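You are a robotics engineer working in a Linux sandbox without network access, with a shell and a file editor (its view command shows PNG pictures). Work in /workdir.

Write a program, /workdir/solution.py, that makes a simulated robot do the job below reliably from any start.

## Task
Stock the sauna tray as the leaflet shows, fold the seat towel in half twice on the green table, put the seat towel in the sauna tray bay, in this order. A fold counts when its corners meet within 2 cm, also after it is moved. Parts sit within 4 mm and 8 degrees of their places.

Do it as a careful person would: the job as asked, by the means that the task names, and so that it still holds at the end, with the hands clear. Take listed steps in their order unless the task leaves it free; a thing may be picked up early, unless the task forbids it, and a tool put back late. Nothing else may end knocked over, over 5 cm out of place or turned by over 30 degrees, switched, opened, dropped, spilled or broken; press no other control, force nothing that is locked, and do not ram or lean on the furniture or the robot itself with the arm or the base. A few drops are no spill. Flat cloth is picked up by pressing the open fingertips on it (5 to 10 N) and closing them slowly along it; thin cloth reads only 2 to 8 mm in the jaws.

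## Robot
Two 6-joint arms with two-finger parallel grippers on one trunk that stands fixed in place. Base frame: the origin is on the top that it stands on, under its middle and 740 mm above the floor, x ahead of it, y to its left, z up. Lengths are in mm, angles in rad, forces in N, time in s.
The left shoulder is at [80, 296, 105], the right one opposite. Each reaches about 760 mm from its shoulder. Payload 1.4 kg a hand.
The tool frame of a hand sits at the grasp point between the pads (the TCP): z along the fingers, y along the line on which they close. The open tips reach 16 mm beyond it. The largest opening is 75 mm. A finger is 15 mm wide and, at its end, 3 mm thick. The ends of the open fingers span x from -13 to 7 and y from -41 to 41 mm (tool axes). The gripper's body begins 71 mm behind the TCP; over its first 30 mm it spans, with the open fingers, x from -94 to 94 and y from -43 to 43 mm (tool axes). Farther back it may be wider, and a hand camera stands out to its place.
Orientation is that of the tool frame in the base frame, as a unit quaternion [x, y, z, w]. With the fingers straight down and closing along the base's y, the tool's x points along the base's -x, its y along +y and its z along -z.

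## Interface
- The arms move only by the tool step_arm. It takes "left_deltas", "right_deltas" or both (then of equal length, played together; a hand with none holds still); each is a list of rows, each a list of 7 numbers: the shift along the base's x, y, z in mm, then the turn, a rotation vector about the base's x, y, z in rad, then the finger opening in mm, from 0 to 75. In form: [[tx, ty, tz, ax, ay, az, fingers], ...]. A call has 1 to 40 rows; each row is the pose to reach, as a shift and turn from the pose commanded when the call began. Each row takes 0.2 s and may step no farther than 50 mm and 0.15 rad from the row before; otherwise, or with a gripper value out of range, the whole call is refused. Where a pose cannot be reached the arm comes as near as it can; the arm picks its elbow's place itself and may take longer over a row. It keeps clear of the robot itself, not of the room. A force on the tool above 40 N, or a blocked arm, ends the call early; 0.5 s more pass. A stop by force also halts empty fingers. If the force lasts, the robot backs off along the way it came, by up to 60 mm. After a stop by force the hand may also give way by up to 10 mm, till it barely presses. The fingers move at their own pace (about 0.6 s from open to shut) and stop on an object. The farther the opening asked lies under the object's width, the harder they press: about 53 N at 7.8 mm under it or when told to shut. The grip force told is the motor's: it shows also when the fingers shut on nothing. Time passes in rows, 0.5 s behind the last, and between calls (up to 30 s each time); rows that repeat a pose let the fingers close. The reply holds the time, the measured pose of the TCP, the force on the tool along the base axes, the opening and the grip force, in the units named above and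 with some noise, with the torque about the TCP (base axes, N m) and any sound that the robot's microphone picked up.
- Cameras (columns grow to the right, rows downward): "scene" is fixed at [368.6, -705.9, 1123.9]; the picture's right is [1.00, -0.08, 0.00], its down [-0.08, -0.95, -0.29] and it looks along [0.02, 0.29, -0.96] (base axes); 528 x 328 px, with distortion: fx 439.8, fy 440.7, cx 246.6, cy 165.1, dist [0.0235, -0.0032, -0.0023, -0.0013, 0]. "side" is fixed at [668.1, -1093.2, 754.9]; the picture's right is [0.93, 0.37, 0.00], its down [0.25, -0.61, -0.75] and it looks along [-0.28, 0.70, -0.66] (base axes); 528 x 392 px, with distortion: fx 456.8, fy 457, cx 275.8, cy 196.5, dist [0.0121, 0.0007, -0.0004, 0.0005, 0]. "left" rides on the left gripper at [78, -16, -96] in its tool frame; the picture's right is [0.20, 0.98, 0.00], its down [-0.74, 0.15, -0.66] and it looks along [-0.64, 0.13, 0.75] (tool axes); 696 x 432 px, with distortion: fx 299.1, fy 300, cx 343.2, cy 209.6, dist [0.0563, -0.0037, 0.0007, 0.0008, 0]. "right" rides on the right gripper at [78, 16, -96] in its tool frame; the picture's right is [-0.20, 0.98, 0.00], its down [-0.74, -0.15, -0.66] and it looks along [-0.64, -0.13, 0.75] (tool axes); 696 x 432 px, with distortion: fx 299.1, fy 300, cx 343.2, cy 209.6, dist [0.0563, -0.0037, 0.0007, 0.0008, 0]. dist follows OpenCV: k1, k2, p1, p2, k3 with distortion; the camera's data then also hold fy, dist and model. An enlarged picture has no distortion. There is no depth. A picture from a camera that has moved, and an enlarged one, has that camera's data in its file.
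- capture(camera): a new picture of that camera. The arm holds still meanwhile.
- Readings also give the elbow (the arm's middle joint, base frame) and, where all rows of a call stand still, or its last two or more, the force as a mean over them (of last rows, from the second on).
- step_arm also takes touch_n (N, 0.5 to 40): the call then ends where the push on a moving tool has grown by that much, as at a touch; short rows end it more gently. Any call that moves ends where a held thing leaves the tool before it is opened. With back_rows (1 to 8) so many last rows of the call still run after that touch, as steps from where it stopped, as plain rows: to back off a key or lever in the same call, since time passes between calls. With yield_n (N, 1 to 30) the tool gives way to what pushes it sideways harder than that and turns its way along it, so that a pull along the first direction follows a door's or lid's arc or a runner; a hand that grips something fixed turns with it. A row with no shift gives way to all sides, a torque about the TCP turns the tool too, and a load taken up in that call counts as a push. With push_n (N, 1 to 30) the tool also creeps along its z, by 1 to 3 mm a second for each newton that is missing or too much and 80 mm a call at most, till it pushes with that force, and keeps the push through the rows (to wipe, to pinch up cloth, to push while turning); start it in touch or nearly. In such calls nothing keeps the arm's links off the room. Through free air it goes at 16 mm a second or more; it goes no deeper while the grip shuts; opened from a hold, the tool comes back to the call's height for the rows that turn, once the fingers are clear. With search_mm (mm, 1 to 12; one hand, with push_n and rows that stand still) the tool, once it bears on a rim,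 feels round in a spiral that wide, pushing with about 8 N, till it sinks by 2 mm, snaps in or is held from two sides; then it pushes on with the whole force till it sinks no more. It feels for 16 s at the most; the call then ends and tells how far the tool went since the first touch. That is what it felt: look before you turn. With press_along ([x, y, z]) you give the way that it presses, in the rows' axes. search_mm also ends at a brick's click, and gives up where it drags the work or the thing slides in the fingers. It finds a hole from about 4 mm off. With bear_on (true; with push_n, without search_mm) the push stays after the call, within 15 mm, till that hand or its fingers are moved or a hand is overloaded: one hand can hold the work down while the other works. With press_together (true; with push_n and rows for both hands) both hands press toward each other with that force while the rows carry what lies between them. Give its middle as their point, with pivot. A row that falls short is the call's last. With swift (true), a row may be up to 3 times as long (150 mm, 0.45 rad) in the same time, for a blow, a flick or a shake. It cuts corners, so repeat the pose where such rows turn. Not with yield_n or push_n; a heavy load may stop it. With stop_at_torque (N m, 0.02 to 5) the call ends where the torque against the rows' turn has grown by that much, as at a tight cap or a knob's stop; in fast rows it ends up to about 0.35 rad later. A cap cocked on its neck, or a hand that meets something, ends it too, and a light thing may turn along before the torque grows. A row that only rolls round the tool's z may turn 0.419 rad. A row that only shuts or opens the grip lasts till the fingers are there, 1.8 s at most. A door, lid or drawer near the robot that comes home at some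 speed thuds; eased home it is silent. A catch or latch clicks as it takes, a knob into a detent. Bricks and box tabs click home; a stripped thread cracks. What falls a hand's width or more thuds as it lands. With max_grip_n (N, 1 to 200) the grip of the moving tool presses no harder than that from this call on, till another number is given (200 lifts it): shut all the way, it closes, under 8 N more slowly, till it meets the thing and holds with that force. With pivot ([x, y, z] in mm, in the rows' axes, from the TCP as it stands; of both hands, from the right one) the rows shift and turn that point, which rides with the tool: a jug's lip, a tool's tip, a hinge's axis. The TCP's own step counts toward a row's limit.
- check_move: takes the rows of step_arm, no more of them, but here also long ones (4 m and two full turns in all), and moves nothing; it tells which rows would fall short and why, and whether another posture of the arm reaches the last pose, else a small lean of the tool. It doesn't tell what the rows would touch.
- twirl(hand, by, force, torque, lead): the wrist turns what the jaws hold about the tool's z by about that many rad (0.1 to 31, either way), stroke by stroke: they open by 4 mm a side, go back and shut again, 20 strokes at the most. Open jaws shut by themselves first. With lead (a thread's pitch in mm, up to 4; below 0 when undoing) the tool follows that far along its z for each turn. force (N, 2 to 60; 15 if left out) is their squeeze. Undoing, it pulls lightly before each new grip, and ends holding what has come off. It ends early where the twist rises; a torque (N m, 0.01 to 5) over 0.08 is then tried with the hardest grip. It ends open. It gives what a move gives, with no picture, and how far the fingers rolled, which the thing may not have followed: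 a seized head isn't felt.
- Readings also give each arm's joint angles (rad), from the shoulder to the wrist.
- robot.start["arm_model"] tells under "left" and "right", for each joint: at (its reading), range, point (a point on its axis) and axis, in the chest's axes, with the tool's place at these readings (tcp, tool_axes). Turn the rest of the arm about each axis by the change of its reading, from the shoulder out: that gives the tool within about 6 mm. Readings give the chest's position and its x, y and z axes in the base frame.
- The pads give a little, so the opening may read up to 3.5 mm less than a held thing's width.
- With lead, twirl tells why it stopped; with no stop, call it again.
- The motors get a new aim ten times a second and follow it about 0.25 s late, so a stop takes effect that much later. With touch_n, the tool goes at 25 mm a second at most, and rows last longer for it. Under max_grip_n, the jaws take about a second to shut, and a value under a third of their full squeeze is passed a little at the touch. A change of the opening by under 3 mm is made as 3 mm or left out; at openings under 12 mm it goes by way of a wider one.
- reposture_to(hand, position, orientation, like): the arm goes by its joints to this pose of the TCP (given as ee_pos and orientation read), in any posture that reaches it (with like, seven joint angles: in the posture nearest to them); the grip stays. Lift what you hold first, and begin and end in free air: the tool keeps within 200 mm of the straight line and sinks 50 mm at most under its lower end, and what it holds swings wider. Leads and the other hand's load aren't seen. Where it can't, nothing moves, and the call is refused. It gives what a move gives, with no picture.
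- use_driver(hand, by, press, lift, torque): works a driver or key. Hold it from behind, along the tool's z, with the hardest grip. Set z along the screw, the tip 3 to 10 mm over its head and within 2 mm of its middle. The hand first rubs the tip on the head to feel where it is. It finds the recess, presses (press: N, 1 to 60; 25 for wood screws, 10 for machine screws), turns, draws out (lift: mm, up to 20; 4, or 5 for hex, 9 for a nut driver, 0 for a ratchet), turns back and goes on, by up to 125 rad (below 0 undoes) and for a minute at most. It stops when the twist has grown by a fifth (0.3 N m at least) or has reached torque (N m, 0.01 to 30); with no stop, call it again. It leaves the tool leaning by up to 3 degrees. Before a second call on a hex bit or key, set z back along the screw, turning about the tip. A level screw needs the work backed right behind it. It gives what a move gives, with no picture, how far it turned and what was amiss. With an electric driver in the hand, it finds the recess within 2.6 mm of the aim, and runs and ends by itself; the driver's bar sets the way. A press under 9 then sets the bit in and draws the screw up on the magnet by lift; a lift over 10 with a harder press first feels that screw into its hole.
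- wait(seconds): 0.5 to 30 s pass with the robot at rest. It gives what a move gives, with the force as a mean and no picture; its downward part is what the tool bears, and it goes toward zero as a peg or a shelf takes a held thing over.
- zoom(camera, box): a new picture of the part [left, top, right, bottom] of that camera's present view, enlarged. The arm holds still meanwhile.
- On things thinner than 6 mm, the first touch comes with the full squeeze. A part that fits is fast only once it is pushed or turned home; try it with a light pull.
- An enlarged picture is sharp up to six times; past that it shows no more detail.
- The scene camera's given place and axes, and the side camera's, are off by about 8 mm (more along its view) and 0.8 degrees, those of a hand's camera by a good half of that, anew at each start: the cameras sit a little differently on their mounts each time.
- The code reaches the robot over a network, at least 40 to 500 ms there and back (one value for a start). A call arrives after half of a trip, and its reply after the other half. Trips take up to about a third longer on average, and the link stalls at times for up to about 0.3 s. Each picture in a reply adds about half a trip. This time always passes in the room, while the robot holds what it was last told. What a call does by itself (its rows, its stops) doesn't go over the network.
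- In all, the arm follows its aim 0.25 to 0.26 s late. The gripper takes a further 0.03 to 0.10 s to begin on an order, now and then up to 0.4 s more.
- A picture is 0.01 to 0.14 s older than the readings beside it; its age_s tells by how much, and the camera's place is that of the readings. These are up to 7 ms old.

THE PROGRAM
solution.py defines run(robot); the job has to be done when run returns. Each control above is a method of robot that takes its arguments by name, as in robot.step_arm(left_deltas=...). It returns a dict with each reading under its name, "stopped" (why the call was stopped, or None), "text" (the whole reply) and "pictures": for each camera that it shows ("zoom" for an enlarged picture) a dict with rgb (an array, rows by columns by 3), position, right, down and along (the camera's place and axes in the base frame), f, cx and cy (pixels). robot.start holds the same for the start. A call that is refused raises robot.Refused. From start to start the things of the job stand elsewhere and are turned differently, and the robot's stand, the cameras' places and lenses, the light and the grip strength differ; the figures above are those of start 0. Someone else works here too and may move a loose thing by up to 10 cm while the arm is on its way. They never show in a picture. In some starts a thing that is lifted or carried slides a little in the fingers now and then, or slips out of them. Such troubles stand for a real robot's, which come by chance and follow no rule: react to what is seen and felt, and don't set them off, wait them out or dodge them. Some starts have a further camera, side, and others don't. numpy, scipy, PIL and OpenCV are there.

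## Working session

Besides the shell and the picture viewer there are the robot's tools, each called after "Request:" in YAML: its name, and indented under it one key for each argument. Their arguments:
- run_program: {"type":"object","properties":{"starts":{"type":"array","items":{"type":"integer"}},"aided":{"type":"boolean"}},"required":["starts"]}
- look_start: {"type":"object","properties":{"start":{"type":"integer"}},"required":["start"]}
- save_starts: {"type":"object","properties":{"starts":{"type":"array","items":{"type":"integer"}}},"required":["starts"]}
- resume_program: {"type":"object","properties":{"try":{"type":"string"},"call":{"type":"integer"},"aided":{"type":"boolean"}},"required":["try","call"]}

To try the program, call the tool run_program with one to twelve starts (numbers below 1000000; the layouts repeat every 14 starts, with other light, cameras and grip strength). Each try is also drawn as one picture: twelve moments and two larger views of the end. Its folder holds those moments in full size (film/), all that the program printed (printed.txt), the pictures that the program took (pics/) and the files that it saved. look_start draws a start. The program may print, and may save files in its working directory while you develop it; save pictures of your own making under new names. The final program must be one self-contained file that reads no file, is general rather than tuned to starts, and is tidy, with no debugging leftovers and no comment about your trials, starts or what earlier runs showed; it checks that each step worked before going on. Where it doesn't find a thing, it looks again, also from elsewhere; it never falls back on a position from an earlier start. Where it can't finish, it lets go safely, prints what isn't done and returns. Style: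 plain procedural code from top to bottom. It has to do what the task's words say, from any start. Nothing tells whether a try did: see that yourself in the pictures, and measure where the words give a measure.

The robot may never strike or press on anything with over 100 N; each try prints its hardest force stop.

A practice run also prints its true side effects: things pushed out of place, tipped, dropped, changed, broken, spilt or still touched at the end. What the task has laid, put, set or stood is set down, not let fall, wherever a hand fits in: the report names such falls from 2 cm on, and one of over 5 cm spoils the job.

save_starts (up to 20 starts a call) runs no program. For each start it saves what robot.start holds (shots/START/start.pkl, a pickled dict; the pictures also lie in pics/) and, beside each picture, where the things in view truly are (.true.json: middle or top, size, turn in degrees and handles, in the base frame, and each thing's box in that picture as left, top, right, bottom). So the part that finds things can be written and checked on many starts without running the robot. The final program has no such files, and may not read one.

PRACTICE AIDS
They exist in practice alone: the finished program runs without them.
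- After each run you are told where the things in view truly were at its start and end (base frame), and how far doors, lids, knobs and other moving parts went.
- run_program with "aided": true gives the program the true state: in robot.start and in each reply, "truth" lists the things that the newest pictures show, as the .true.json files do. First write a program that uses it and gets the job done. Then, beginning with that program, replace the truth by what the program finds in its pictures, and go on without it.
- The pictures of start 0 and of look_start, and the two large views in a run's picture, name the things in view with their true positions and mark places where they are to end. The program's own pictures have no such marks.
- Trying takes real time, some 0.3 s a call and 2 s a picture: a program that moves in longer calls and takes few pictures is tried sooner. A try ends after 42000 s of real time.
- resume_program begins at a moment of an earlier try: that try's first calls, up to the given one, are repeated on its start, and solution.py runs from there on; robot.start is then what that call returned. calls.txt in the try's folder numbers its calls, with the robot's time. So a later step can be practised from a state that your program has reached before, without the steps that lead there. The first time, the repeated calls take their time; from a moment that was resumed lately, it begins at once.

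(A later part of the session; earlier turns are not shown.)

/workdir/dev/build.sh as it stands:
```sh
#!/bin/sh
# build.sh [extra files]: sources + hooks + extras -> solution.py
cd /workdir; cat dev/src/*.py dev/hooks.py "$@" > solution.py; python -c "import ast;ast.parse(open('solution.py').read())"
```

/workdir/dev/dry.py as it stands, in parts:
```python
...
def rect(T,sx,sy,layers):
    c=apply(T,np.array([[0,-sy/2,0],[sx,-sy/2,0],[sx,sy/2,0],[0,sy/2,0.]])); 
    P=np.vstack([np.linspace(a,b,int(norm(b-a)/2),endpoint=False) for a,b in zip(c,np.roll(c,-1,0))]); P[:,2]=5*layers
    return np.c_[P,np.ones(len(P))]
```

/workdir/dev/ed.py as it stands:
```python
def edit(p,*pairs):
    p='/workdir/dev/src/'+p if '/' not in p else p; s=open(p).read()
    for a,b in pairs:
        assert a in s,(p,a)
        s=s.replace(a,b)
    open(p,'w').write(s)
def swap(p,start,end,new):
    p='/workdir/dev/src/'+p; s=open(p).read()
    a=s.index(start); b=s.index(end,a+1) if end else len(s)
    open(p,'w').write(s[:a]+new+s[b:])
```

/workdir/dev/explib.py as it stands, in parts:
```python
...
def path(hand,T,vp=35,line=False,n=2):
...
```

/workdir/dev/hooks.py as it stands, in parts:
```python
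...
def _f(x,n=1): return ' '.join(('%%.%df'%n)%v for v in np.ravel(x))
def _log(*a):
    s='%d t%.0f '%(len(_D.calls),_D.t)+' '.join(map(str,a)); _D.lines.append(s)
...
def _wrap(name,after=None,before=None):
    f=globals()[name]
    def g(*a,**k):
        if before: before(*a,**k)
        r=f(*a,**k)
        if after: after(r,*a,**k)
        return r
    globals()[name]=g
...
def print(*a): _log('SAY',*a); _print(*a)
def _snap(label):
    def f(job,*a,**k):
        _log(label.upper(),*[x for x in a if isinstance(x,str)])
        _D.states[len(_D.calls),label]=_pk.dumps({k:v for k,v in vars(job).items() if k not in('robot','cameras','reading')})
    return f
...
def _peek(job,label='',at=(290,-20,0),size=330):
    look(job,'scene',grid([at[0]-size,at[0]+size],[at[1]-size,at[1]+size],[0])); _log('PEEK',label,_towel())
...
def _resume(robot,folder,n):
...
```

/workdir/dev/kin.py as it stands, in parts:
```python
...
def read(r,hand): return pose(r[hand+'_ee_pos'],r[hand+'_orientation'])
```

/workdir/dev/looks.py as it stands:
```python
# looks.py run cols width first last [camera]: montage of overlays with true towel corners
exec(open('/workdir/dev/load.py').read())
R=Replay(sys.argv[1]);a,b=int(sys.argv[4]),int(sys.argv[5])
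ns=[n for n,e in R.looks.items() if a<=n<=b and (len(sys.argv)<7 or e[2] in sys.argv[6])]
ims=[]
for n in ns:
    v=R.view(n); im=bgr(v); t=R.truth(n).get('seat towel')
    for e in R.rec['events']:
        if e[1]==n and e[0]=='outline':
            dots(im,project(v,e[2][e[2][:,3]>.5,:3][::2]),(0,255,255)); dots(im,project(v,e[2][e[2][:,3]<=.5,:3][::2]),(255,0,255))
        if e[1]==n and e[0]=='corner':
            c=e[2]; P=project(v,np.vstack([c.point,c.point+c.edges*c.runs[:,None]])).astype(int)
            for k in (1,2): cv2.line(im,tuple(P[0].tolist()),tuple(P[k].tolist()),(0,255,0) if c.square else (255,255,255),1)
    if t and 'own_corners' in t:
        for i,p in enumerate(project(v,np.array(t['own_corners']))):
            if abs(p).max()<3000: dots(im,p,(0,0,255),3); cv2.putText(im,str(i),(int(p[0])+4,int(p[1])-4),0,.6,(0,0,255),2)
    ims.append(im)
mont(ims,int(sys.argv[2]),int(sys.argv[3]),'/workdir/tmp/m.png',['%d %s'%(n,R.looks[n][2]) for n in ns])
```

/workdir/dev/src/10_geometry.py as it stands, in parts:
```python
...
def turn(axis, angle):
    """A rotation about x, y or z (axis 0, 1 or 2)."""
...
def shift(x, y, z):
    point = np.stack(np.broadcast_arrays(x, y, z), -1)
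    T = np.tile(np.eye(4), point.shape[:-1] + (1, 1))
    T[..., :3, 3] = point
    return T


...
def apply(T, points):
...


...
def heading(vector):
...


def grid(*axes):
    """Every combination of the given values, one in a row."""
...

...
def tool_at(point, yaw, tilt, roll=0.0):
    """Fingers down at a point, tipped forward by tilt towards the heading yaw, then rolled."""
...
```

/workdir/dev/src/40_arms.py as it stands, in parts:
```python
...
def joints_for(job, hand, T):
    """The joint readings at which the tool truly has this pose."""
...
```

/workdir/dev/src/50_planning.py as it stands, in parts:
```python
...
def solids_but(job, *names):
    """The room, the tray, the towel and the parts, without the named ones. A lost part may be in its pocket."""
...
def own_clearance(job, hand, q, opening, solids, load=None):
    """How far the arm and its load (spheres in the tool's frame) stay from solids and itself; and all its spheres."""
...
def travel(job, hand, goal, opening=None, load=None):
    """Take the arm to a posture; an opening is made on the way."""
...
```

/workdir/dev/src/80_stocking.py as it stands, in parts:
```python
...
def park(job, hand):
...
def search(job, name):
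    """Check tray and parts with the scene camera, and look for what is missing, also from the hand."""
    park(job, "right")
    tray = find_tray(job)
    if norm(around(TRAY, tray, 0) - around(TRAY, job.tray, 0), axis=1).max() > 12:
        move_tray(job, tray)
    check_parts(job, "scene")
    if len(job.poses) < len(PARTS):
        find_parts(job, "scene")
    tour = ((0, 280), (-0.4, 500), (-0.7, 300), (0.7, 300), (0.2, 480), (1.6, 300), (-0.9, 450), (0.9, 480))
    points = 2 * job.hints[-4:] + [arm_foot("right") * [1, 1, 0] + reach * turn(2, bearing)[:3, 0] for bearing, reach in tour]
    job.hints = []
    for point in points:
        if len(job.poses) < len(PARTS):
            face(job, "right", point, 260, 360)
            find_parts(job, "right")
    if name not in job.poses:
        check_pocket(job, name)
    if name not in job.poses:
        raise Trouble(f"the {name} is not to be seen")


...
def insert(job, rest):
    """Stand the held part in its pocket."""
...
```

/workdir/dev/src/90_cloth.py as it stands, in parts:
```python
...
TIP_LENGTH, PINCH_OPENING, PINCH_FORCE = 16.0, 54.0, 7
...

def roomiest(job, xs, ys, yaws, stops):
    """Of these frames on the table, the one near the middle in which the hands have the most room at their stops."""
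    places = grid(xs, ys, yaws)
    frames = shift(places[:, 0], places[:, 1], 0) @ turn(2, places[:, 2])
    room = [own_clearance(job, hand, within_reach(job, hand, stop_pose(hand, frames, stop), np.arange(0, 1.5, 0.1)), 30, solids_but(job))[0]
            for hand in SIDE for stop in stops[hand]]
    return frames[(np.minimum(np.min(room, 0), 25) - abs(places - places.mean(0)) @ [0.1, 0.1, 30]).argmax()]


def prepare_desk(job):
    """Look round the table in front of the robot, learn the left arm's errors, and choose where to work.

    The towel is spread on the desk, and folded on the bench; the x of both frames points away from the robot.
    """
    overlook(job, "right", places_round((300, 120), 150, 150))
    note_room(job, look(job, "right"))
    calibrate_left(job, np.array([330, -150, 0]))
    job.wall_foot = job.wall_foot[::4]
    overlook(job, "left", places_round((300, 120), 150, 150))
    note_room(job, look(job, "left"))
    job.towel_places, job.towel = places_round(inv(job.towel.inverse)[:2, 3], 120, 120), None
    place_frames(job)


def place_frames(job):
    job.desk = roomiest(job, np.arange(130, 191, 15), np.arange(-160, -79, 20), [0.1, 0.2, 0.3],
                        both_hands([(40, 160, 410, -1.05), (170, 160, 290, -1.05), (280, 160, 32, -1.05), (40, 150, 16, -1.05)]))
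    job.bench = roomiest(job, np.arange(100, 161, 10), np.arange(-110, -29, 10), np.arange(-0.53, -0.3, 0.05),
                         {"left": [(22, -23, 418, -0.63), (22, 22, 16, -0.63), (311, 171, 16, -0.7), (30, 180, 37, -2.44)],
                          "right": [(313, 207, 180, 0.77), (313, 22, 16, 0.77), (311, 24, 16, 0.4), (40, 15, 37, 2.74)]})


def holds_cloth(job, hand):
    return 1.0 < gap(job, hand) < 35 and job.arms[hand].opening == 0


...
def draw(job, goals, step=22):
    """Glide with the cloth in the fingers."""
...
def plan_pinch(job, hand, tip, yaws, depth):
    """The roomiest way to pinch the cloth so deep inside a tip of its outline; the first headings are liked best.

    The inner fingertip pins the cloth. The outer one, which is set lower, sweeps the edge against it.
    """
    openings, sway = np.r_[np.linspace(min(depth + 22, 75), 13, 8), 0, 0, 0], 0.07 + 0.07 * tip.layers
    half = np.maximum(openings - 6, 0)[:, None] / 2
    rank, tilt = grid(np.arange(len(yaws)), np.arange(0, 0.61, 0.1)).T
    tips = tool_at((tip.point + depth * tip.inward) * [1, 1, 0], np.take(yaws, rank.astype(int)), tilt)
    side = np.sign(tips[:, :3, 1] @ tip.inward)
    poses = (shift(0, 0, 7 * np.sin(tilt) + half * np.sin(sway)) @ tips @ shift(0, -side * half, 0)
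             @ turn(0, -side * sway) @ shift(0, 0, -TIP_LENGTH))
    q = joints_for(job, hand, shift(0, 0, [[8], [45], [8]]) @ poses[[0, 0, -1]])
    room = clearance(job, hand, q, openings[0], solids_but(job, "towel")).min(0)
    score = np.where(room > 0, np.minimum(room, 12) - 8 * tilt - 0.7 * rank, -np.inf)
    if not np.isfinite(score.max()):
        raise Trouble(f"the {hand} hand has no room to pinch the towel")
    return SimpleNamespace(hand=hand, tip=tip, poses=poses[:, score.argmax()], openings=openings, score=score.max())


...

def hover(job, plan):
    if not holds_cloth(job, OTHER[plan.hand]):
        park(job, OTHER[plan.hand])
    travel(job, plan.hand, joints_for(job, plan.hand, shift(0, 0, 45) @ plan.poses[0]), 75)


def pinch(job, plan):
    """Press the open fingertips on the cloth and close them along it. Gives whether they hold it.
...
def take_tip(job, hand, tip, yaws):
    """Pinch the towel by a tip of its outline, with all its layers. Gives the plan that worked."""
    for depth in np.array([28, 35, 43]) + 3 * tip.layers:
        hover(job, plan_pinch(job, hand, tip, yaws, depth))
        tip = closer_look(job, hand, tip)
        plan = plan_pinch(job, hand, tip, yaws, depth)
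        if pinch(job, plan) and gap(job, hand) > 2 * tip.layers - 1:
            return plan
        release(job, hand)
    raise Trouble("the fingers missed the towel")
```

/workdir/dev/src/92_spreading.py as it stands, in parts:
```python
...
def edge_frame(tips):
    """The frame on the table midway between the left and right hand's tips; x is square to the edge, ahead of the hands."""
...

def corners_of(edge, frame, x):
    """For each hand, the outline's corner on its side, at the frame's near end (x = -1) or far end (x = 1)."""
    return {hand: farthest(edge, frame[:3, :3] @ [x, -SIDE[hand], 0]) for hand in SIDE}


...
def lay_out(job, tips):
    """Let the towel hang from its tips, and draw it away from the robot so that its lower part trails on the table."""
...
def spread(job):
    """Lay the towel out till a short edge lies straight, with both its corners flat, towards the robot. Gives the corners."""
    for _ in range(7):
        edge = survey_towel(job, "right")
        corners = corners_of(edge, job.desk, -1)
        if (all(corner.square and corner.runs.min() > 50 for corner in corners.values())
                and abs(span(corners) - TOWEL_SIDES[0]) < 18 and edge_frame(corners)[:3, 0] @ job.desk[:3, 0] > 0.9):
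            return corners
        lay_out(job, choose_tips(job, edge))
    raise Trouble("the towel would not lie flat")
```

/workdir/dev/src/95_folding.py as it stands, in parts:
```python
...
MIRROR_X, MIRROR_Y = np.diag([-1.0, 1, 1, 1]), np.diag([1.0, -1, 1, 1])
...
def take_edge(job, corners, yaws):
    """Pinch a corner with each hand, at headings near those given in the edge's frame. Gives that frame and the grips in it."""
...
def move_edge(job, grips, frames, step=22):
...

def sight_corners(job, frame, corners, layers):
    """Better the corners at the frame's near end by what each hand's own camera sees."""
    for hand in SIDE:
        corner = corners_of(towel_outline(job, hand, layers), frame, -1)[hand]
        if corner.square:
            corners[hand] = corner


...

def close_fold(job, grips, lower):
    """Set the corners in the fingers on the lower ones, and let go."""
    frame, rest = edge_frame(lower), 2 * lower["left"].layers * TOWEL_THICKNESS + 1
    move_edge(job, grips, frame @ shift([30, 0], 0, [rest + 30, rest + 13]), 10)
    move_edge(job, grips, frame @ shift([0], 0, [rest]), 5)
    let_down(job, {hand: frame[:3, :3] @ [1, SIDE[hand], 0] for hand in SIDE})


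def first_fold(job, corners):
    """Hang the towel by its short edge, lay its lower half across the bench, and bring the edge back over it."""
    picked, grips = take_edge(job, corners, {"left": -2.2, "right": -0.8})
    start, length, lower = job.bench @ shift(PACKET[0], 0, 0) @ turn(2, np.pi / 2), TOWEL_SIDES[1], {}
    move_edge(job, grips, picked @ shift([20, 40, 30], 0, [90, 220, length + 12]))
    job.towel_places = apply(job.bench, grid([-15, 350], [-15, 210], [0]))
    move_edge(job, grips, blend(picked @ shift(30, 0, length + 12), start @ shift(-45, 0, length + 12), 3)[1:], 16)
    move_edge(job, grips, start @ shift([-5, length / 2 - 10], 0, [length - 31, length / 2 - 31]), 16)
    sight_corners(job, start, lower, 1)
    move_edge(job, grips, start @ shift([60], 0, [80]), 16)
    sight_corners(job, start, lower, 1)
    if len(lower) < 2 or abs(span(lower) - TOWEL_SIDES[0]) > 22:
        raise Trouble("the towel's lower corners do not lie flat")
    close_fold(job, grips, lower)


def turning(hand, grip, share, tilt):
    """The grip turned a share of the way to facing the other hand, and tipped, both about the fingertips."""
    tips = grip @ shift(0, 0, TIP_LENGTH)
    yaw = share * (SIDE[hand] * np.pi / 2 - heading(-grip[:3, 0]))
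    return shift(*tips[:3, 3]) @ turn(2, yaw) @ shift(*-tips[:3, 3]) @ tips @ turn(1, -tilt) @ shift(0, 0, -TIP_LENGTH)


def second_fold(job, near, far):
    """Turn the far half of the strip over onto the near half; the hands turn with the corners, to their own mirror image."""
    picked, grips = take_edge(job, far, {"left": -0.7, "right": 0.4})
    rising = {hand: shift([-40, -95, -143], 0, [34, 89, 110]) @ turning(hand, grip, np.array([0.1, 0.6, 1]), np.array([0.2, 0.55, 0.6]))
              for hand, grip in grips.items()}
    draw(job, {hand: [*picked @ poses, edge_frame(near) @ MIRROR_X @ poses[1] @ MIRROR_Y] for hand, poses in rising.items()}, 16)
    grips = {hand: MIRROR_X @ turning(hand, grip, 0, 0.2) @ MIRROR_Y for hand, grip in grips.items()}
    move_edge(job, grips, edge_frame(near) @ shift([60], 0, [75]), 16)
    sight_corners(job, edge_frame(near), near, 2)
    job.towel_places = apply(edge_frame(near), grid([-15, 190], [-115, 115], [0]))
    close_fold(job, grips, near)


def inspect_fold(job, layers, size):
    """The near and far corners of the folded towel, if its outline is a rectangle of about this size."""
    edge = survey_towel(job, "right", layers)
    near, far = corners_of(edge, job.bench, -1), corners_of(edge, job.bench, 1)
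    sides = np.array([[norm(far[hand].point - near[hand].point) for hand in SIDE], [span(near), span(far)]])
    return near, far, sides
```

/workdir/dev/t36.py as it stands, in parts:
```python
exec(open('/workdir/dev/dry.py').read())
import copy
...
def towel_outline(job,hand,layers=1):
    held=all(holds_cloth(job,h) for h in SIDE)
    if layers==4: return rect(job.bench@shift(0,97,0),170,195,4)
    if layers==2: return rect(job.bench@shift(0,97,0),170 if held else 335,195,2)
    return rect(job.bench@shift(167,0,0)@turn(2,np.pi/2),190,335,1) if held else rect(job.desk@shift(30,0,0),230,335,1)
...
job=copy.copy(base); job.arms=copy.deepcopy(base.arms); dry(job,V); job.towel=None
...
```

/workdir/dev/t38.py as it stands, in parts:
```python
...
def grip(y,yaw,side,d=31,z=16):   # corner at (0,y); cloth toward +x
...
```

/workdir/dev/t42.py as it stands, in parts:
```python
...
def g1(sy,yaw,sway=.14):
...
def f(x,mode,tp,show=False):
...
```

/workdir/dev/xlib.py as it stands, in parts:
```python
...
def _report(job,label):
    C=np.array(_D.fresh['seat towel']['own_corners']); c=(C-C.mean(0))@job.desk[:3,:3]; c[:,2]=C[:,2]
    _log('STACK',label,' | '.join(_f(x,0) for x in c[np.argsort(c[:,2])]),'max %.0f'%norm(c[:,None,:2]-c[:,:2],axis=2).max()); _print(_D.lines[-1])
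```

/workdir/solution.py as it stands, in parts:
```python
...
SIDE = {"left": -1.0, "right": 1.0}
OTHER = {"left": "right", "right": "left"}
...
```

```bash
cd /workdir && cat > /tmp/e.py <<'EOF'
import sys; sys.path.insert(0,'/workdir/dev')
from ed import *
swap('90_cloth.py','def roomiest(','def prepare_desk(','''def roomiest(job, xs, ys, yaws, stops):
    """Of these frames on the table, one near the middle in which the hands have room at their stops: x, y, z, heading, tilt."""
    places, room = grid(xs, ys, yaws), 15
    frames = shift(places[:, 0], places[:, 1], 0) @ turn(2, places[:, 2])
    for hand in SIDE:
        for *point, yaw, tilt in stops[hand]:
            q = joints_for(job, hand, frames @ tool_at(point, yaw, tilt))
            room = np.minimum(room, own_clearance(job, hand, q, 30, solids_but(job))[0])
    return frames[(room - abs(places - places.mean(0)) @ [0.1, 0.1, 30]).argmax()]


''')
swap('90_cloth.py','def place_frames(','def holds_cloth(','''def place_frames(job):
    job.desk = roomiest(job, np.arange(120, 181, 10), np.arange(-160, -79, 10), [0.1, 0.2, 0.3],
                        {"left": [(40, 150, 16, -2.45, 0), (290, 160, 32, -1.05, 0.3)],
                         "right": [(40, -150, 16, -1.1, 0), (290, -160, 32, 1.05, 0.3)]})
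    job.bench = roomiest(job, np.arange(88, 139, 10), np.arange(-80, 1, 10), np.arange(-0.42, -0.11, 0.05),
                         {"left": [(22, 22, 27, -0.88, 0), (311, 171, 16, -0.75, 0.25), (30, 175, 37, -2.4, 0.35)],
                          "right": [(313, 22, 27, 0.47, 0), (311, 24, 16, 0.25, 0.25), (30, 20, 37, 2.89, 0.35)]})


''')
edit('95_folding.py',('{"left": -2.2, "right": -0.8}','{"left": -2.45, "right": -1.1}'),('{"left": -0.7, "right": 0.4}','{"left": -0.75, "right": 0.3}'),
('''    """The grip turned a share of the way to facing the other hand, and tipped, both about the fingertips."""
    tips = grip @ shift(0, 0, TIP_LENGTH)
''','''    """The grip turned a share of the way to facing the other hand, and tipped by tilt or more, both about the fingertips."""
    tips, tilt = grip @ shift(0, 0, TIP_LENGTH), np.maximum(tilt + np.arcsin(grip[2, 0]), 0)
'''),
('turning(hand, grip, 0, 0.2)','turning(hand, grip, 0, 0.35)'))
EOF
python3 /tmp/e.py; python3 dev/t36.py; python3 - <<'EOF'
exec(open('/workdir/dev/load.py').read())
g=tool_at([0,0,16],-.7,.3); print(g, turning('left',g,0,.5), tool_at([0,0,16],-.7,.5))
EOF
```

```text
0.12663865089416504 [ 687.64 -341.22] [(array([ 150., -120.]), np.float64(0.2)), (array([108., -40.]), np.float64(-0.27))]
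   l[29 36 33] lean[13 15 51][201.  45. 419.]h-141 r[47 32 33] lean[ 8 21 60][ 258. -250.  418.]h-61 pair [145 148 153]
   l[33 28 11] lean[52 55 58][118. -66. 419.]h-52 r[33 33 35] lean[55 55 59][ 406. -148.  418.]h2 pair [192 171 156]
   l[11 22] lean[47 13][179. 156. 181.]h-66 r[35 32] lean[51 39][467.  73. 180.]h6 pair [157 131]
   l[48] lean[13][146.  36.  97.]h-66 r[34] lean[10][434. -47.  96.]h11 pair [123]
   l[32 14] lean[13 13][129. -22.  41.]h-66 r[48 52] lean[8 8][ 417. -105.   40.]h12 pair [108  96]
   l[9] lean[13][129. -22.  28.]h-66 r[50] lean[8][ 417. -105.   27.]h12 pair [95]
   l[-9] lean[13][111. -31.  95.]h-66 r[37] lean[8][ 421. -124.   94.]h12 pair [98]
second
[[335. 335.]
 [195. 195.]]
[[-0.73  0.64  0.23  0.  ]
 [ 0.62  0.76 -0.19  0.  ]
 [-0.3   0.   -0.96 16.  ]
 [ 0.    0.    0.    1.  ]] [[-0.67  0.64  0.37 -2.25]
 [ 0.57  0.76 -0.31  1.9 ]
 [-0.48  0.   -0.88 14.76]
 [ 0.    0.    0.    1.  ]] [[-0.67  0.64  0.37  0.  ]
 [ 0.57  0.76 -0.31  0.  ]
 [-0.48  0.   -0.88 16.  ]
 [ 0.    0.    0.    1.  ]]Traceback (most recent call last):
  File "/workdir/dev/t36.py", line 26, in <module>
    second_fold(job,n,f)
    ~~~~~~~~~~~^^^^^^^^^
  File "/workdir/dev/src/95_folding.py", line 71, in second_fold
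    picked, grips = take_edge(job, far, {"left": -0.75, "right": 0.3})
                    ~~~~~~~~~^^^^^^^^^^^^^^^^^^^^^^^^^^^^^^^^^^^^^^^^^
  File "/workdir/dev/src/95_folding.py", line 12, in take_edge
    plans = {hand: take_tip(job, hand, corners[hand], ahead + yaws[hand] + np.array([0, 0.15, -0.15])) for hand in SIDE}
                   ~~~~~~~~^^^^^^^^^^^^^^^^^^^^^^^^^^^^^^^^^^^^^^^^^^^^^^^^^^^^^^^^^^^^^^^^^^^^^^^^^^^
  File "/workdir/dev/src/90_cloth.py", line 252, in take_tip
    hover(job, plan_pinch(job, hand, tip, yaws, depth))
               ~~~~~~~~~~^^^^^^^^^^^^^^^^^^^^^^^^^^^^^
  File "/workdir/dev/src/90_cloth.py", line 183, in plan_pinch
    raise Trouble(f"the {hand} hand has no room to pinch the towel")
Trouble: the left hand has no room to pinch the towel
```

```bash
cd /workdir && cat > dev/t43.py <<'EOF'
__name__='x'
exec(open('/workdir/dev/t42.py').read())
def outw(P,inward): # opened with inner finger at rest
    return P@shift(0,-np.sign(P[:3,1]@inward)*20,0)
def fold1(B,hl,hr):
    F=B@shift(167,0,0)@turn(2,np.pi/2); P=[]
    for sy,h in ((1,hl),(-1,hr)):
        g=g1(sy,h); o=outw(g,[1,-sy,0])
        P.append(np.vstack([F@shift([-45,-5,90,185,60],0,[402,359,260,164,80])@g,F@shift(0,0,[11,70])@o]))
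    return room(*P,44)
def fold2(B,hl,hr,mode,tp,tr):
    far,near=B@shift(335,97,0),B@shift(0,97,0); P={}
    for h,yaw,sy in (('left',hl,1),('right',hr,-1)):
        T=tool_at([-24,sy*73,0],yaw,0); side=np.sign(T[:3,1]@[-1,-sy,0]); g=T@turn(0,-side*.21)@shift(0,0,-16)
        ta,tb=(tp,tr) if mode==0 else (tr,tp)
        A=shift([0,0,-40,-95,-143],0,[8,60,34,89,110])@turning(h,g,np.array([0,0,.1,.6,1]),np.array([ta,ta,max(ta,.2),.55,.6]))
        C=shift([-95,-40,0,0],0,[89,34,60,8])@turning(h,g,np.array([.6,.1,0,0]),np.array([.55,max(tb,.2),tb,tb]))
        for X,i in ((A,0),(A,1),(C,2),(C,3)): X[i]=outw(X[i],[-1,-sy,0])
        P[h]=np.vstack([far@A,near@MIRROR_X@C@MIRROR_Y])
    return room(P['left'],P['right'],50,(0,1) if mode==0 else (7,8))
rng=np.random.default_rng(0)
for mode,tp in ((0,.2),(0,.4),(1,0),(1,.2)):
    m=(lo+hi)/2; sd=(hi-lo)/4
    for it in range(16):
        X=np.clip(m+sd*rng.normal(size=(70,8)),lo,hi); v=np.array([f(x,mode,tp) for x in X]); E=X[np.argsort(-v)[:12]]; m=E.mean(0); sd=.75*E.std(0)+.3*sd
    print('mode',mode,tp,f(m,mode,tp,True))
EOF
time python3 dev/t43.py
```

```text
[114.25 -85.12  -0.24  -2.6   -1.49  -0.33   0.33   0.15] 
 [[ 14.  31.  48.  44.  59.   2.  13.]
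 [ 80.  78.  94.  67.  16.  12.  35.]
 [100. 108. 106.  94.  43.  16.  20.]] 
 [[ 27.  23.  71.  77.  78.  84.  32.  27.  27.]
 [ 32.  52.  69. 105. 110. 105.  63.  44.  21.]
 [ 84.  84.  42.  78.  81.  78.  42.  81.  81.]] 
 lean1 [0. 0.] lean2 [0. 0.] [0. 0.]
mode 0 0.2 1.2277978425110363
[116.39 -56.24  -0.34  -2.6   -1.5   -0.66   0.23   0.27] 
 [[ 18.  31.  33.  37.  63.  12.  28.]
 [ 58.  49.  53.  65.  16.  22.  43.]
 [105. 115. 110.  95.  67.  45.  47.]] 
 [[ 19.  19.  57.  58.  35.  66.  59.  38.  38.]
 [ 67.  80. 100. 103. 103. 104.  63.  41.  25.]
 [ 94.  94.  59.  79.  81.  75.  47.  84.  84.]] 
 lean1 [0. 0.] lean2 [0. 0.] [0. 0.]
mode 0 0.4 9.1216044940519
[127.41 -89.45  -0.42  -2.59  -1.49  -0.64   0.21   0.39] 
 [[ 18.  32.  40.  43.  69.  22.  31.]
 [ 49.  48.  77.  34.  18.  39.  66.]
 [103. 112. 110.  96.  51.  26.  27.]] 
 [[ 23.  29.  39.  84.  44.  82.  53.  87.  75.]
 [ 65.  86. 101.  83.  88.  89.  80.  35.  22.]
 [ 98.  99.  58.  79.  84.  76.  41.  63.  63.]] 
 lean1 [0. 0.] lean2 [0.14 0.  ] [0. 0.]
mode 1 0 12.215672756435799
[126.28 -69.    -0.46  -2.54  -1.5   -0.78   0.24   0.38] 
 [[ 19.  33.  43.  46.  74.  22.  34.]
 [ 63.  61.  34.  37.  19.  38.  65.]
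 [106. 116. 114.  97.  66.  42.  42.]] 
 [[ 24.  29.  42.  45.  59.  71.  74.  53.  53.]
 [ 65.  86. 105.  85.  86.  86.  67.  42.  28.]
 [ 95.  96.  57.  79.  84.  74.  39.  76.  76.]] 
 lean1 [0. 0.] lean2 [0.19 0.  ] [0. 0.]
mode 1 0.2 13.57838869290366
real	0m55.551s
user	0m48.480s
sys	0m0.135s
```

```bash
cd /workdir && cat > /tmp/e.py <<'EOF'
import sys; sys.path.insert(0,'/workdir/dev')
from ed import *
swap('90_cloth.py','    job.bench = roomiest(','def holds_cloth(','''    job.bench = roomiest(job, np.arange(107, 148, 10), np.arange(-115, -44, 10), np.arange(-0.54, -0.33, 0.05),
                         {"left": [(10, 10, 27, -0.93, 0), (24, 180, 16, -2.45, 0), (315, 185, 37, -0.69, 0.55)],
                          "right": [(313, 22, 27, 0.17, 0), (24, 15, 16, 2.84, 0), (311, 10, 37, 0.3, 0.38)]})


''')
edit('90_cloth.py',('(40, 150, 16, -2.45, 0)','(40, 150, 16, -2.5, 0)'),('(40, -150, 16, -1.1, 0)','(40, -150, 16, -1.4, 0)'),
('''def hover(job, plan):
    if not holds_cloth(job, OTHER[plan.hand]):
        park(job, OTHER[plan.hand])
    travel(job, plan.hand, joints_for(job, plan.hand, shift(0, 0, 45) @ plan.poses[0]), 75)


''',''),
('''    for depth in np.array([28, 35, 43]) + 3 * tip.layers:
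        hover(job, plan_pinch(job, hand, tip, yaws, depth))
''','''    if not holds_cloth(job, OTHER[hand]):
        park(job, OTHER[hand])
    for depth in np.array([28, 35, 43]) + 3 * tip.layers:
        travel(job, hand, joints_for(job, hand, shift(0, 0, 45) @ plan_pinch(job, hand, tip, yaws, depth).poses[0]), 75)
'''))
edit('92_spreading.py',('''        lay_out(job, choose_tips''','''        park(job, "right")
        lay_out(job, choose_tips'''),('frame, x):','frame, end):'),('near end (x = -1) or far end (x = 1)','near end (-1) or far end (1)'),('@ [x, -SIDE','@ [end, -SIDE'))
edit('95_folding.py',('{"left": -2.45, "right": -1.1}','{"left": -2.5, "right": -1.4}'),
('''def sight_corners(job, frame, corners, layers):
    """Better the corners at the frame's near end by what each hand's own camera sees."""''','''def sight_corners(job, frame, end, corners, layers):
    """Better the corners at an end of the frame by what each hand's own camera sees."""'''),('frame, -1)[hand]','frame, end)[hand]'),
('sight_corners(job, start, lower, 1)\n    move','sight_corners(job, start, -1, lower, 1)\n    move'),('sight_corners(job, start, lower, 1)\n    if','sight_corners(job, start, -1, lower, 1)\n    if'),
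('def close_fold(job, grips, lower):','def close_fold(job, grips, end, lower):'),('shift([30, 0], 0, [rest + 30','shift([-30 * end, 0], 0, [rest + 30'),('@ [1, SIDE[hand], 0]','@ [-end, SIDE[hand], 0]'),
('close_fold(job, grips, lower)\n\n\ndef turning','close_fold(job, grips, -1, lower)\n\n\ndef turning'))
swap('95_folding.py','def second_fold(','def inspect_fold(','''def second_fold(job, near, far):
    """Turn the near half of the strip over onto the far half; the hands turn with the corners, to their own mirror image."""
    picked, grips = take_edge(job, near, {"left": -2.45, "right": 2.8})
    rising = {hand: shift([40, 95, 143], 0, [34, 89, 110]) @ turning(hand, grip, np.array([0.1, 0.6, 1]), np.array([0.25, 0.55, 0.6]))
              for hand, grip in grips.items()}
    draw(job, {hand: [*picked @ poses, edge_frame(far) @ MIRROR_X @ poses[1] @ MIRROR_Y] for hand, poses in rising.items()}, 16)
    grips = {hand: MIRROR_X @ turning(hand, grip, 0, 0.38) @ MIRROR_Y for hand, grip in grips.items()}
    move_edge(job, grips, edge_frame(far) @ shift([-60], 0, [75]), 16)
    sight_corners(job, edge_frame(far), 1, far, 2)
    job.towel_places = apply(edge_frame(far), grid([-190, 15], [-115, 115], [0]))
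    close_fold(job, grips, 1, far)


''')
edit('/workdir/dev/t36.py',("rect(job.bench@shift(0,97,0),170,195,4)","rect(job.bench@shift(165,97,0),170,195,4)"),("rect(job.bench@shift(0,97,0),170 if held else 335,195,2)","rect(job.bench@shift(0,97,0),335,195,2)"))
EOF
python3 /tmp/e.py; python3 dev/t36.py
```

```text
0.24361324310302734 [ 687.64 -341.22] [(array([ 160., -120.]), np.float64(0.2)), (array([127., -85.]), np.float64(-0.44000000000000006))]
   l[31 38 35] lean[ 9 14 50][210.  44. 418.]h-140 r[51 33 33] lean[ 8 20 57][ 268. -249.  418.]h-71 pair [135 139 145]
   l[33 25 19] lean[52 57 63][ 133. -113.  418.]h-77 r[33 33 34] lean[54 54 56][ 402. -242.  418.]h-28 pair [174 149 133]
   l[19 33] lean[49  9][231.  95. 180.]h-78 r[34 33] lean[47 29][500. -34. 180.]h-18 pair [133 114]
   l[77] lean[9][177. -18.  96.]h-78 r[55] lean[8][ 446. -147.   96.]h-15 pair [88]
   l[60 34] lean[9 9][151. -72.  40.]h-78 r[57 60] lean[8 8][ 420. -201.   40.]h-15 pair [78 56]
   l[29] lean[9][151. -72.  27.]h-78 r[67] lean[8][ 420. -201.   27.]h-15 pair [56]
   l[10] lean[9][132. -77.  95.]h-78 r[58] lean[8][ 415. -220.   94.]h-15 pair [59]
second
[[335. 335.]
 [195. 195.]]
   l[61 61 78 79] lean[18 33 36 33][399. -13. 102.]h-88 r[67 68 59 59] lean[30 33 36 33][ 327. -165.  106.]h36 pair [75 79 92 90]
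   l[82] lean[24][428. -29.  90.]h-60 r[84] lean[30][ 355. -175.   92.]h-6 pair [89]
   l[66 36] lean[24 27][482. -55.  49.]h-61 r[122 123] lean[30 30][ 410. -201.   51.]h-6 pair [93 93]
   l[35] lean[26][482. -55.  36.]h-61 r[116] lean[30][ 410. -201.   38.]h-6 pair [95]
   l[50] lean[33][500. -47. 102.]h-63 r[102] lean[30][ 410. -220.  104.]h-6 pair [129]
```

```bash
cd /workdir && cat >> dev/t36.py <<'EOF'
EOF
sed -i 's/^job.dry_gap=2.3/_pp=plan_pinch\ndef plan_pinch(*a):\n    p=_pp(*a); T=p.poses[0]; print("plan",p.hand,T[:3,3].round(),"h%.0f tilt %.2f score %.1f"%(np.degrees(heading(-T[:3,0])),-np.arcsin(T[2,0]),p.score)); return p\njob.dry_gap=2.3/' dev/t36.py; python3 dev/t36.py | grep plan; cat > /tmp/a.py <<'EOF'
exec(open('/workdir/dev/t36.py').read().split("c=spread(job)")[0])
park(job,'right'); park(job,'left')
n,f,s=inspect_fold(job,2,0); park(job,'right')
for yaw in (2.5,2.65,2.8,2.95,3.1):
  p=_pp(job,'right',n['right'],[yaw-.44],34); print(yaw,p.score,-np.arcsin(p.poses[0][2,0]))
  T=p.poses[0]@turn(1,-np.arcsin(p.poses[0][2,0])); q=joints_for(job,'right',shift(0,0,8)@T); print(q,[ (k,own_clearance(job,'right',q,56,[v])[0].round()) for k,v in job.fixtures.items()])
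print(job.arms['right'].errors)
EOF
python3 /tmp/a.py
```

```text
plan left [164.  51.  20.] h-132 tilt 0.10 score 9.4
plan left [164.  51.  20.] h-132 tilt 0.10 score 9.4
plan right [ 216. -262.   19.] h-69 tilt 0.00 score 10.0
plan right [ 216. -262.   19.] h-69 tilt 0.00 score 10.0
plan left [214.  86.  21.] h-166 tilt 0.00 score 7.7
plan left [214.  86.  21.] h-166 tilt 0.00 score 7.7
plan right [144. -99.  22.] h135 tilt 0.50 score 5.2
plan right [144. -99.  22.] h135 tilt 0.50 score 5.2
0.08347296714782715 [ 687.64 -341.22] [(array([ 160., -120.]), np.float64(0.2)), (array([127., -85.]), np.float64(-0.44000000000000006))]
2.5 6.585272065044622 0.20000000000000012
[ 1.47 -0.09  2.3   0.8   1.74 -0.58] [('trunk', np.float64(-2.0)), ('leaflet', np.float64(49.0)), ('mast', np.float64(22.0)), ('wall', np.float64(49.0))]
2.65 7.12340244192684 0.10000000000000013
[ 1.47 -0.14  2.35  0.78  1.73 -0.75] [('trunk', np.float64(3.0)), ('leaflet', np.float64(60.0)), ('mast', np.float64(20.0)), ('wall', np.float64(60.0))]
2.8 7.702264834065332 1.2246467991473532e-16
[ 1.47 -0.19  2.39  0.76  1.7  -0.92] [('trunk', np.float64(13.0)), ('leaflet', np.float64(74.0)), ('mast', np.float64(22.0)), ('wall', np.float64(74.0))]
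2.95 7.702264834065268 1.2246467991473532e-16
[ 1.45 -0.24  2.43  0.75  1.67 -1.09] [('trunk', np.float64(20.0)), ('leaflet', np.float64(86.0)), ('mast', np.float64(30.0)), ('wall', np.float64(86.0))]
3.1 7.702264834065389 1.2246467991473532e-16
[ 1.42 -0.29  2.47  0.75  1.64 -1.27] [('trunk', np.float64(24.0)), ('leaflet', np.float64(83.0)), ('mast', np.float64(40.0)), ('wall', np.float64(83.0))]
[ 0.    0.    0.    0.01  0.    0.02 -0.16  0.66 -2.94 -3.68 -1.2  -4.39 -0.    0.    0.  ]
```

```bash
cd /workdir && cat > /tmp/e.py <<'EOF'
import sys; sys.path.insert(0,'/workdir/dev')
from ed import *
edit('90_cloth.py',('np.minimum(room, 12) - 8 * tilt','np.minimum(room, 6) - 8 * tilt'),('(24, 15, 16, 2.84, 0), (311, 10, 37, 0.3, 0.38)','(24, 15, 16, 2.98, 0), (311, 10, 37, 0.16, 0.38)'))
edit('95_folding.py',('"right": 2.8}','"right": 2.98}'))
EOF
python3 /tmp/e.py; python3 dev/t36.py | tail -12
cat > dev/x3.py <<'EOF'
def _main(robot):
    job=_resume(robot,'035_start2',370); job.towel=None
    place_frames(job); job.towel_places=grid([180,480],[-260,100],[0])
    corners=spread(job)
    first_fold(job,corners)
    near,far,sides=inspect_fold(job,2,0); _log('SIDES',_f(sides)); _report(job,'fold1')
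    _snap('fold1done')(job)
    second_fold(job,near,far)
    near,far,sides=inspect_fold(job,4,0); _log('SIDES',_f(sides)); _report(job,'fold2')
    _peek(job,at=(390,-100,0),size=130)
    _snap('end')(job)
_wrap('move_edge',lambda r,job,*a,**k:_peek(job,at=(300,-100,0),size=230))
EOF
sed -i 's/@job.desk\[:3,:3\]; c/@job.bench[:3,:3]; c/' dev/xlib.py; sh dev/build.sh dev/xlib.py dev/x3.py
```

```text
second
[[335. 335.]
 [195. 195.]]
plan left [214.  86.  21.] h-166 tilt 0.00 score 6.0
plan left [214.  86.  21.] h-166 tilt 0.00 score 6.0
plan right [ 149. -102.   22.] h146 tilt 0.50 score 2.0
plan right [ 149. -102.   22.] h146 tilt 0.50 score 2.0
   l[61 61 78 79] lean[18 33 36 33][399. -13. 102.]h-88 r[76 76 59 59] lean[30 33 36 33][ 326. -165.  106.]h32 pair [73 81 92 90]
   l[82] lean[24][428. -29.  90.]h-60 r[81] lean[30][ 355. -174.   92.]h-16 pair [92]
   l[66 36] lean[24 27][482. -55.  49.]h-61 r[140 123] lean[30 30][ 409. -199.   51.]h-16 pair [97 97]
   l[35] lean[26][482. -55.  36.]h-61 r[118] lean[30][ 409. -199.   38.]h-16 pair [98]
   l[50] lean[33][500. -47. 102.]h-63 r[107] lean[30][ 406. -218.  104.]h-16 pair [132]
```

Request:
resume_program:
  try: "035_start2"
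  call: 370
  aided: true

```text
start 2: the program ran to its end; ended at 815 s after 81 calls; force stops 0; side effects: st cloth is still touched; picture: runs/045_start2/film.png
truly, at the start (base frame, mm): tar shampoo bottle middle [453.0, -198.0, 57.0], turned -25.0 degrees; lotion bottle middle [154.0, -330.0, 52.0], turned 131.0 degrees; birch scent bottle middle [250.0, -316.0, 49.0], turned -47.0 degrees; sauna honey bottle middle [179.0, -428.0, 40.0], turned -138.0 degrees; tar soap bar middle [300.0, -375.0, 35.0], turned 103.0 degrees; sauna sand timer middle [482.0, -267.0, 9.0], turned -44.0 degrees; nail brush middle [354.0, -253.0, 43.0], turned -136.0 degrees; pumice stone middle [242.0, -461.0, 38.0], turned 78.0 degrees; seat towel middle [217.0, -139.0, 21.0], its own corners [[182.0, -137.0, 3.0], [99.0, -172.0, 3.0], [236.0, -263.0, 3.0], [270.0, 8.0, 3.0]], 29% lying open; green table top [375.0, -191.0, 0.0], turned -45.0 degrees; sauna tray bay top [541.0, -463.0, 5.0], turned -45.0 degrees; sauna tray middle [502.0, -502.0, 15.0], turned -45.0 degrees
truly, at the end (base frame, mm): tar shampoo bottle middle [466.0, -675.0, 63.0], turned -69.0 degrees; lotion bottle middle [330.0, -537.0, 58.0], turned 11.0 degrees; birch scent bottle middle [420.0, -629.0, 55.0], turned 147.0 degrees; sauna honey bottle middle [378.0, -584.0, 46.0], turned 117.0 degrees; tar soap bar middle [504.0, -628.0, 41.0], turned 135.0 degrees; sauna sand timer middle [458.0, -583.0, 71.0], turned -45.0 degrees; nail brush middle [418.0, -540.0, 49.0], turned -45.0 degrees; pumice stone middle [372.0, -497.0, 44.0], turned 134.0 degrees; seat towel middle [320.0, -83.0, 15.0], its own corners [[143.0, -92.0, 3.0], [442.0, -232.0, 3.0], [462.0, -143.0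, 91.0], [180.0, -20.0, 87.0]], 55% lying open; green table top [375.0, -191.0, 0.0], turned -45.0 degrees; sauna tray bay top [541.0, -463.0, 5.0], turned -45.0 degrees; leaflet middle [753.0, -277.0, 133.0], turned -45.0 degrees; sauna tray middle [502.0, -502.0, 15.0], turned -45.0 degrees
<run_path>.Trouble: the arms would meet
451 t813 END cpu 3 8
```

```bash
cd /workdir && cut -c1-200 runs/045_start2/log.txt | grep -v "step" | tail -40; grep step runs/045_start2/log.txt | tail -6 | cut -c1-150; python3 dev/looks.py 045_start2 3 600 374 460
```

```text
395 t696  corner 249 -252 square 90 runs [62 70] true#1 err 1.2 0.3 2.0
395 t696 PINCH
401 t708 PINCHED right 2.4 -3.9 1.0 -0.4 yaw -29 lean 8
402 t711 STRETCH
409 t732 RELEASE left
411 t736 RELEASE right
416 t746  outline right 798 TRUE 429 94 20 | 422 -223 42 | 271 -297 3 | 161 20 7 open 0.68
418 t748  outline right 632 TRUE 429 94 20 | 422 -223 42 | 271 -297 3 | 161 20 7 open 0.68
420 t753  outline right 794 TRUE 429 94 20 | 422 -223 42 | 271 -297 3 | 161 20 7 open 0.68
420 t753  corner 156 30 square 89 runs [220 220] true#3 err -5.5 9.9 -2.0
420 t753  corner 266 -293 square 95 runs [220 220] true#2 err -4.7 3.8 2.0
420 t753 FIRST_FOLD
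420 t753 TAKE_TIP left
424 t765  outline left 503 TRUE 429 94 20 | 422 -223 42 | 271 -297 3 | 161 20 7 open 0.68
424 t765  corner 158 16 square 91 runs [36 42] true#3 err -2.7 -4.0 -2.0
424 t765 PINCH
428 t774 PINCHED left 2.4 0.9 3.9 4.7 yaw -124 lean 8
428 t774 TAKE_TIP right
431 t780  outline right 328 TRUE 429 94 20 | 421 -223 42 | 267 -295 3 | 186 8 13 open 0.67
431 t780  corner 265 -295 square 88 runs [62 62] true#2 err -1.6 0.4 2.0
431 t780 PINCH
436 t790 PINCHED right 2.4 -3.4 5.9 -0.2 yaw -61 lean 8
439 t796 PEEK  TRUE 273 44 37 | 335 -282 30 | 320 -272 420 | 205 12 416 open 0.13
442 t802 PEEK  TRUE 140 -105 29 | 433 -264 33 | 412 -243 427 | 133 -119 414 open 0.08
445 t809 PEEK  TRUE 143 -92 3 | 442 -232 3 | 514 -33 178 | 232 95 174 open 0.64
446 t809  outline left 621 TRUE 143 -92 3 | 442 -232 3 | 514 -33 178 | 232 95 174 open 0.64
446 t809  corner 122 -135 square 93 runs [162 190] true#0 err -21.4 -43.2 2.0
446 t809  corner 278 -206 BLUNT 68 runs [206  12] true#1 err -164.5 26.5 2.0
447 t809  outline right 907 TRUE 143 -92 3 | 442 -232 3 | 514 -33 178 | 232 95 174 open 0.64
447 t809  corner 457 -181 BLUNT 51 runs [ 12 138] true#1 err 15.4 51.4 2.0
447 t809  corner 820 -181 BLUNT 158 runs [12 44] true#2 err 305.6 -147.7 -173.0
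449 t813 PEEK  TRUE 143 -92 3 | 442 -232 3 | 462 -143 91 | 180 -20 87 open 0.55
450 t813  outline left 1117 TRUE 143 -92 3 | 442 -232 3 | 462 -143 91 | 180 -20 87 open 0.55
450 t813  corner 124 -131 BLUNT 100 runs [16 88] true#0 err -18.6 -39.4 2.0
450 t813  corner 453 -256 BLUNT 42 runs [12 74] true#1 err 10.6 -23.9 2.0
451 t813  outline right 373 TRUE 143 -92 3 | 442 -232 3 | 462 -143 91 | 180 -20 87 open 0.55
451 t813  corner 336 -219 BLUNT 84 runs [ 12 128] true#1 err -105.9 12.6 2.0
451 t813  corner 442 -261 square 77 runs [114 114] true#1 err 0.1 -28.5 2.0
451 t813 CRASH <run_path>.Trouble: the arms would meet < 1828, in draw < 2026, in move_edge < 2049, in close_fold < 2067, in first_fold < 2247, in _main < 2223, in run < Traceback (most recent call la
451 t813 END cpu 3 8
443 t808   step l 20 d 76.1 152.2 -200.9 at 200 29 244 F 1 1 -2 gap 2.4 55.7  
443 t808   step r 20 d 79.8 162.0 -184.4 at 476 -78 240 F -1 -1 -2 gap 2.2 56.2  
444 t809   step l 5 d 23.5 51.3 -60.6 at 224 82 183 F 1 -1 0 gap 2.4 56.2  
444 t809   step r 5 d 21.9 47.0 -54.9 at 498 -32 184 F -1 0 1 gap 2.2 55.9  
448 t813   step l 10 d -55.2 -118.9 -83.2 at 166 -37 98 F -0 1 -1 gap 2.4 56.2  
448 t813   step r 10 d -52.6 -111.9 -84.8 at 448 -140 101 F -2 0 -0 gap 2.2 55.5  
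```

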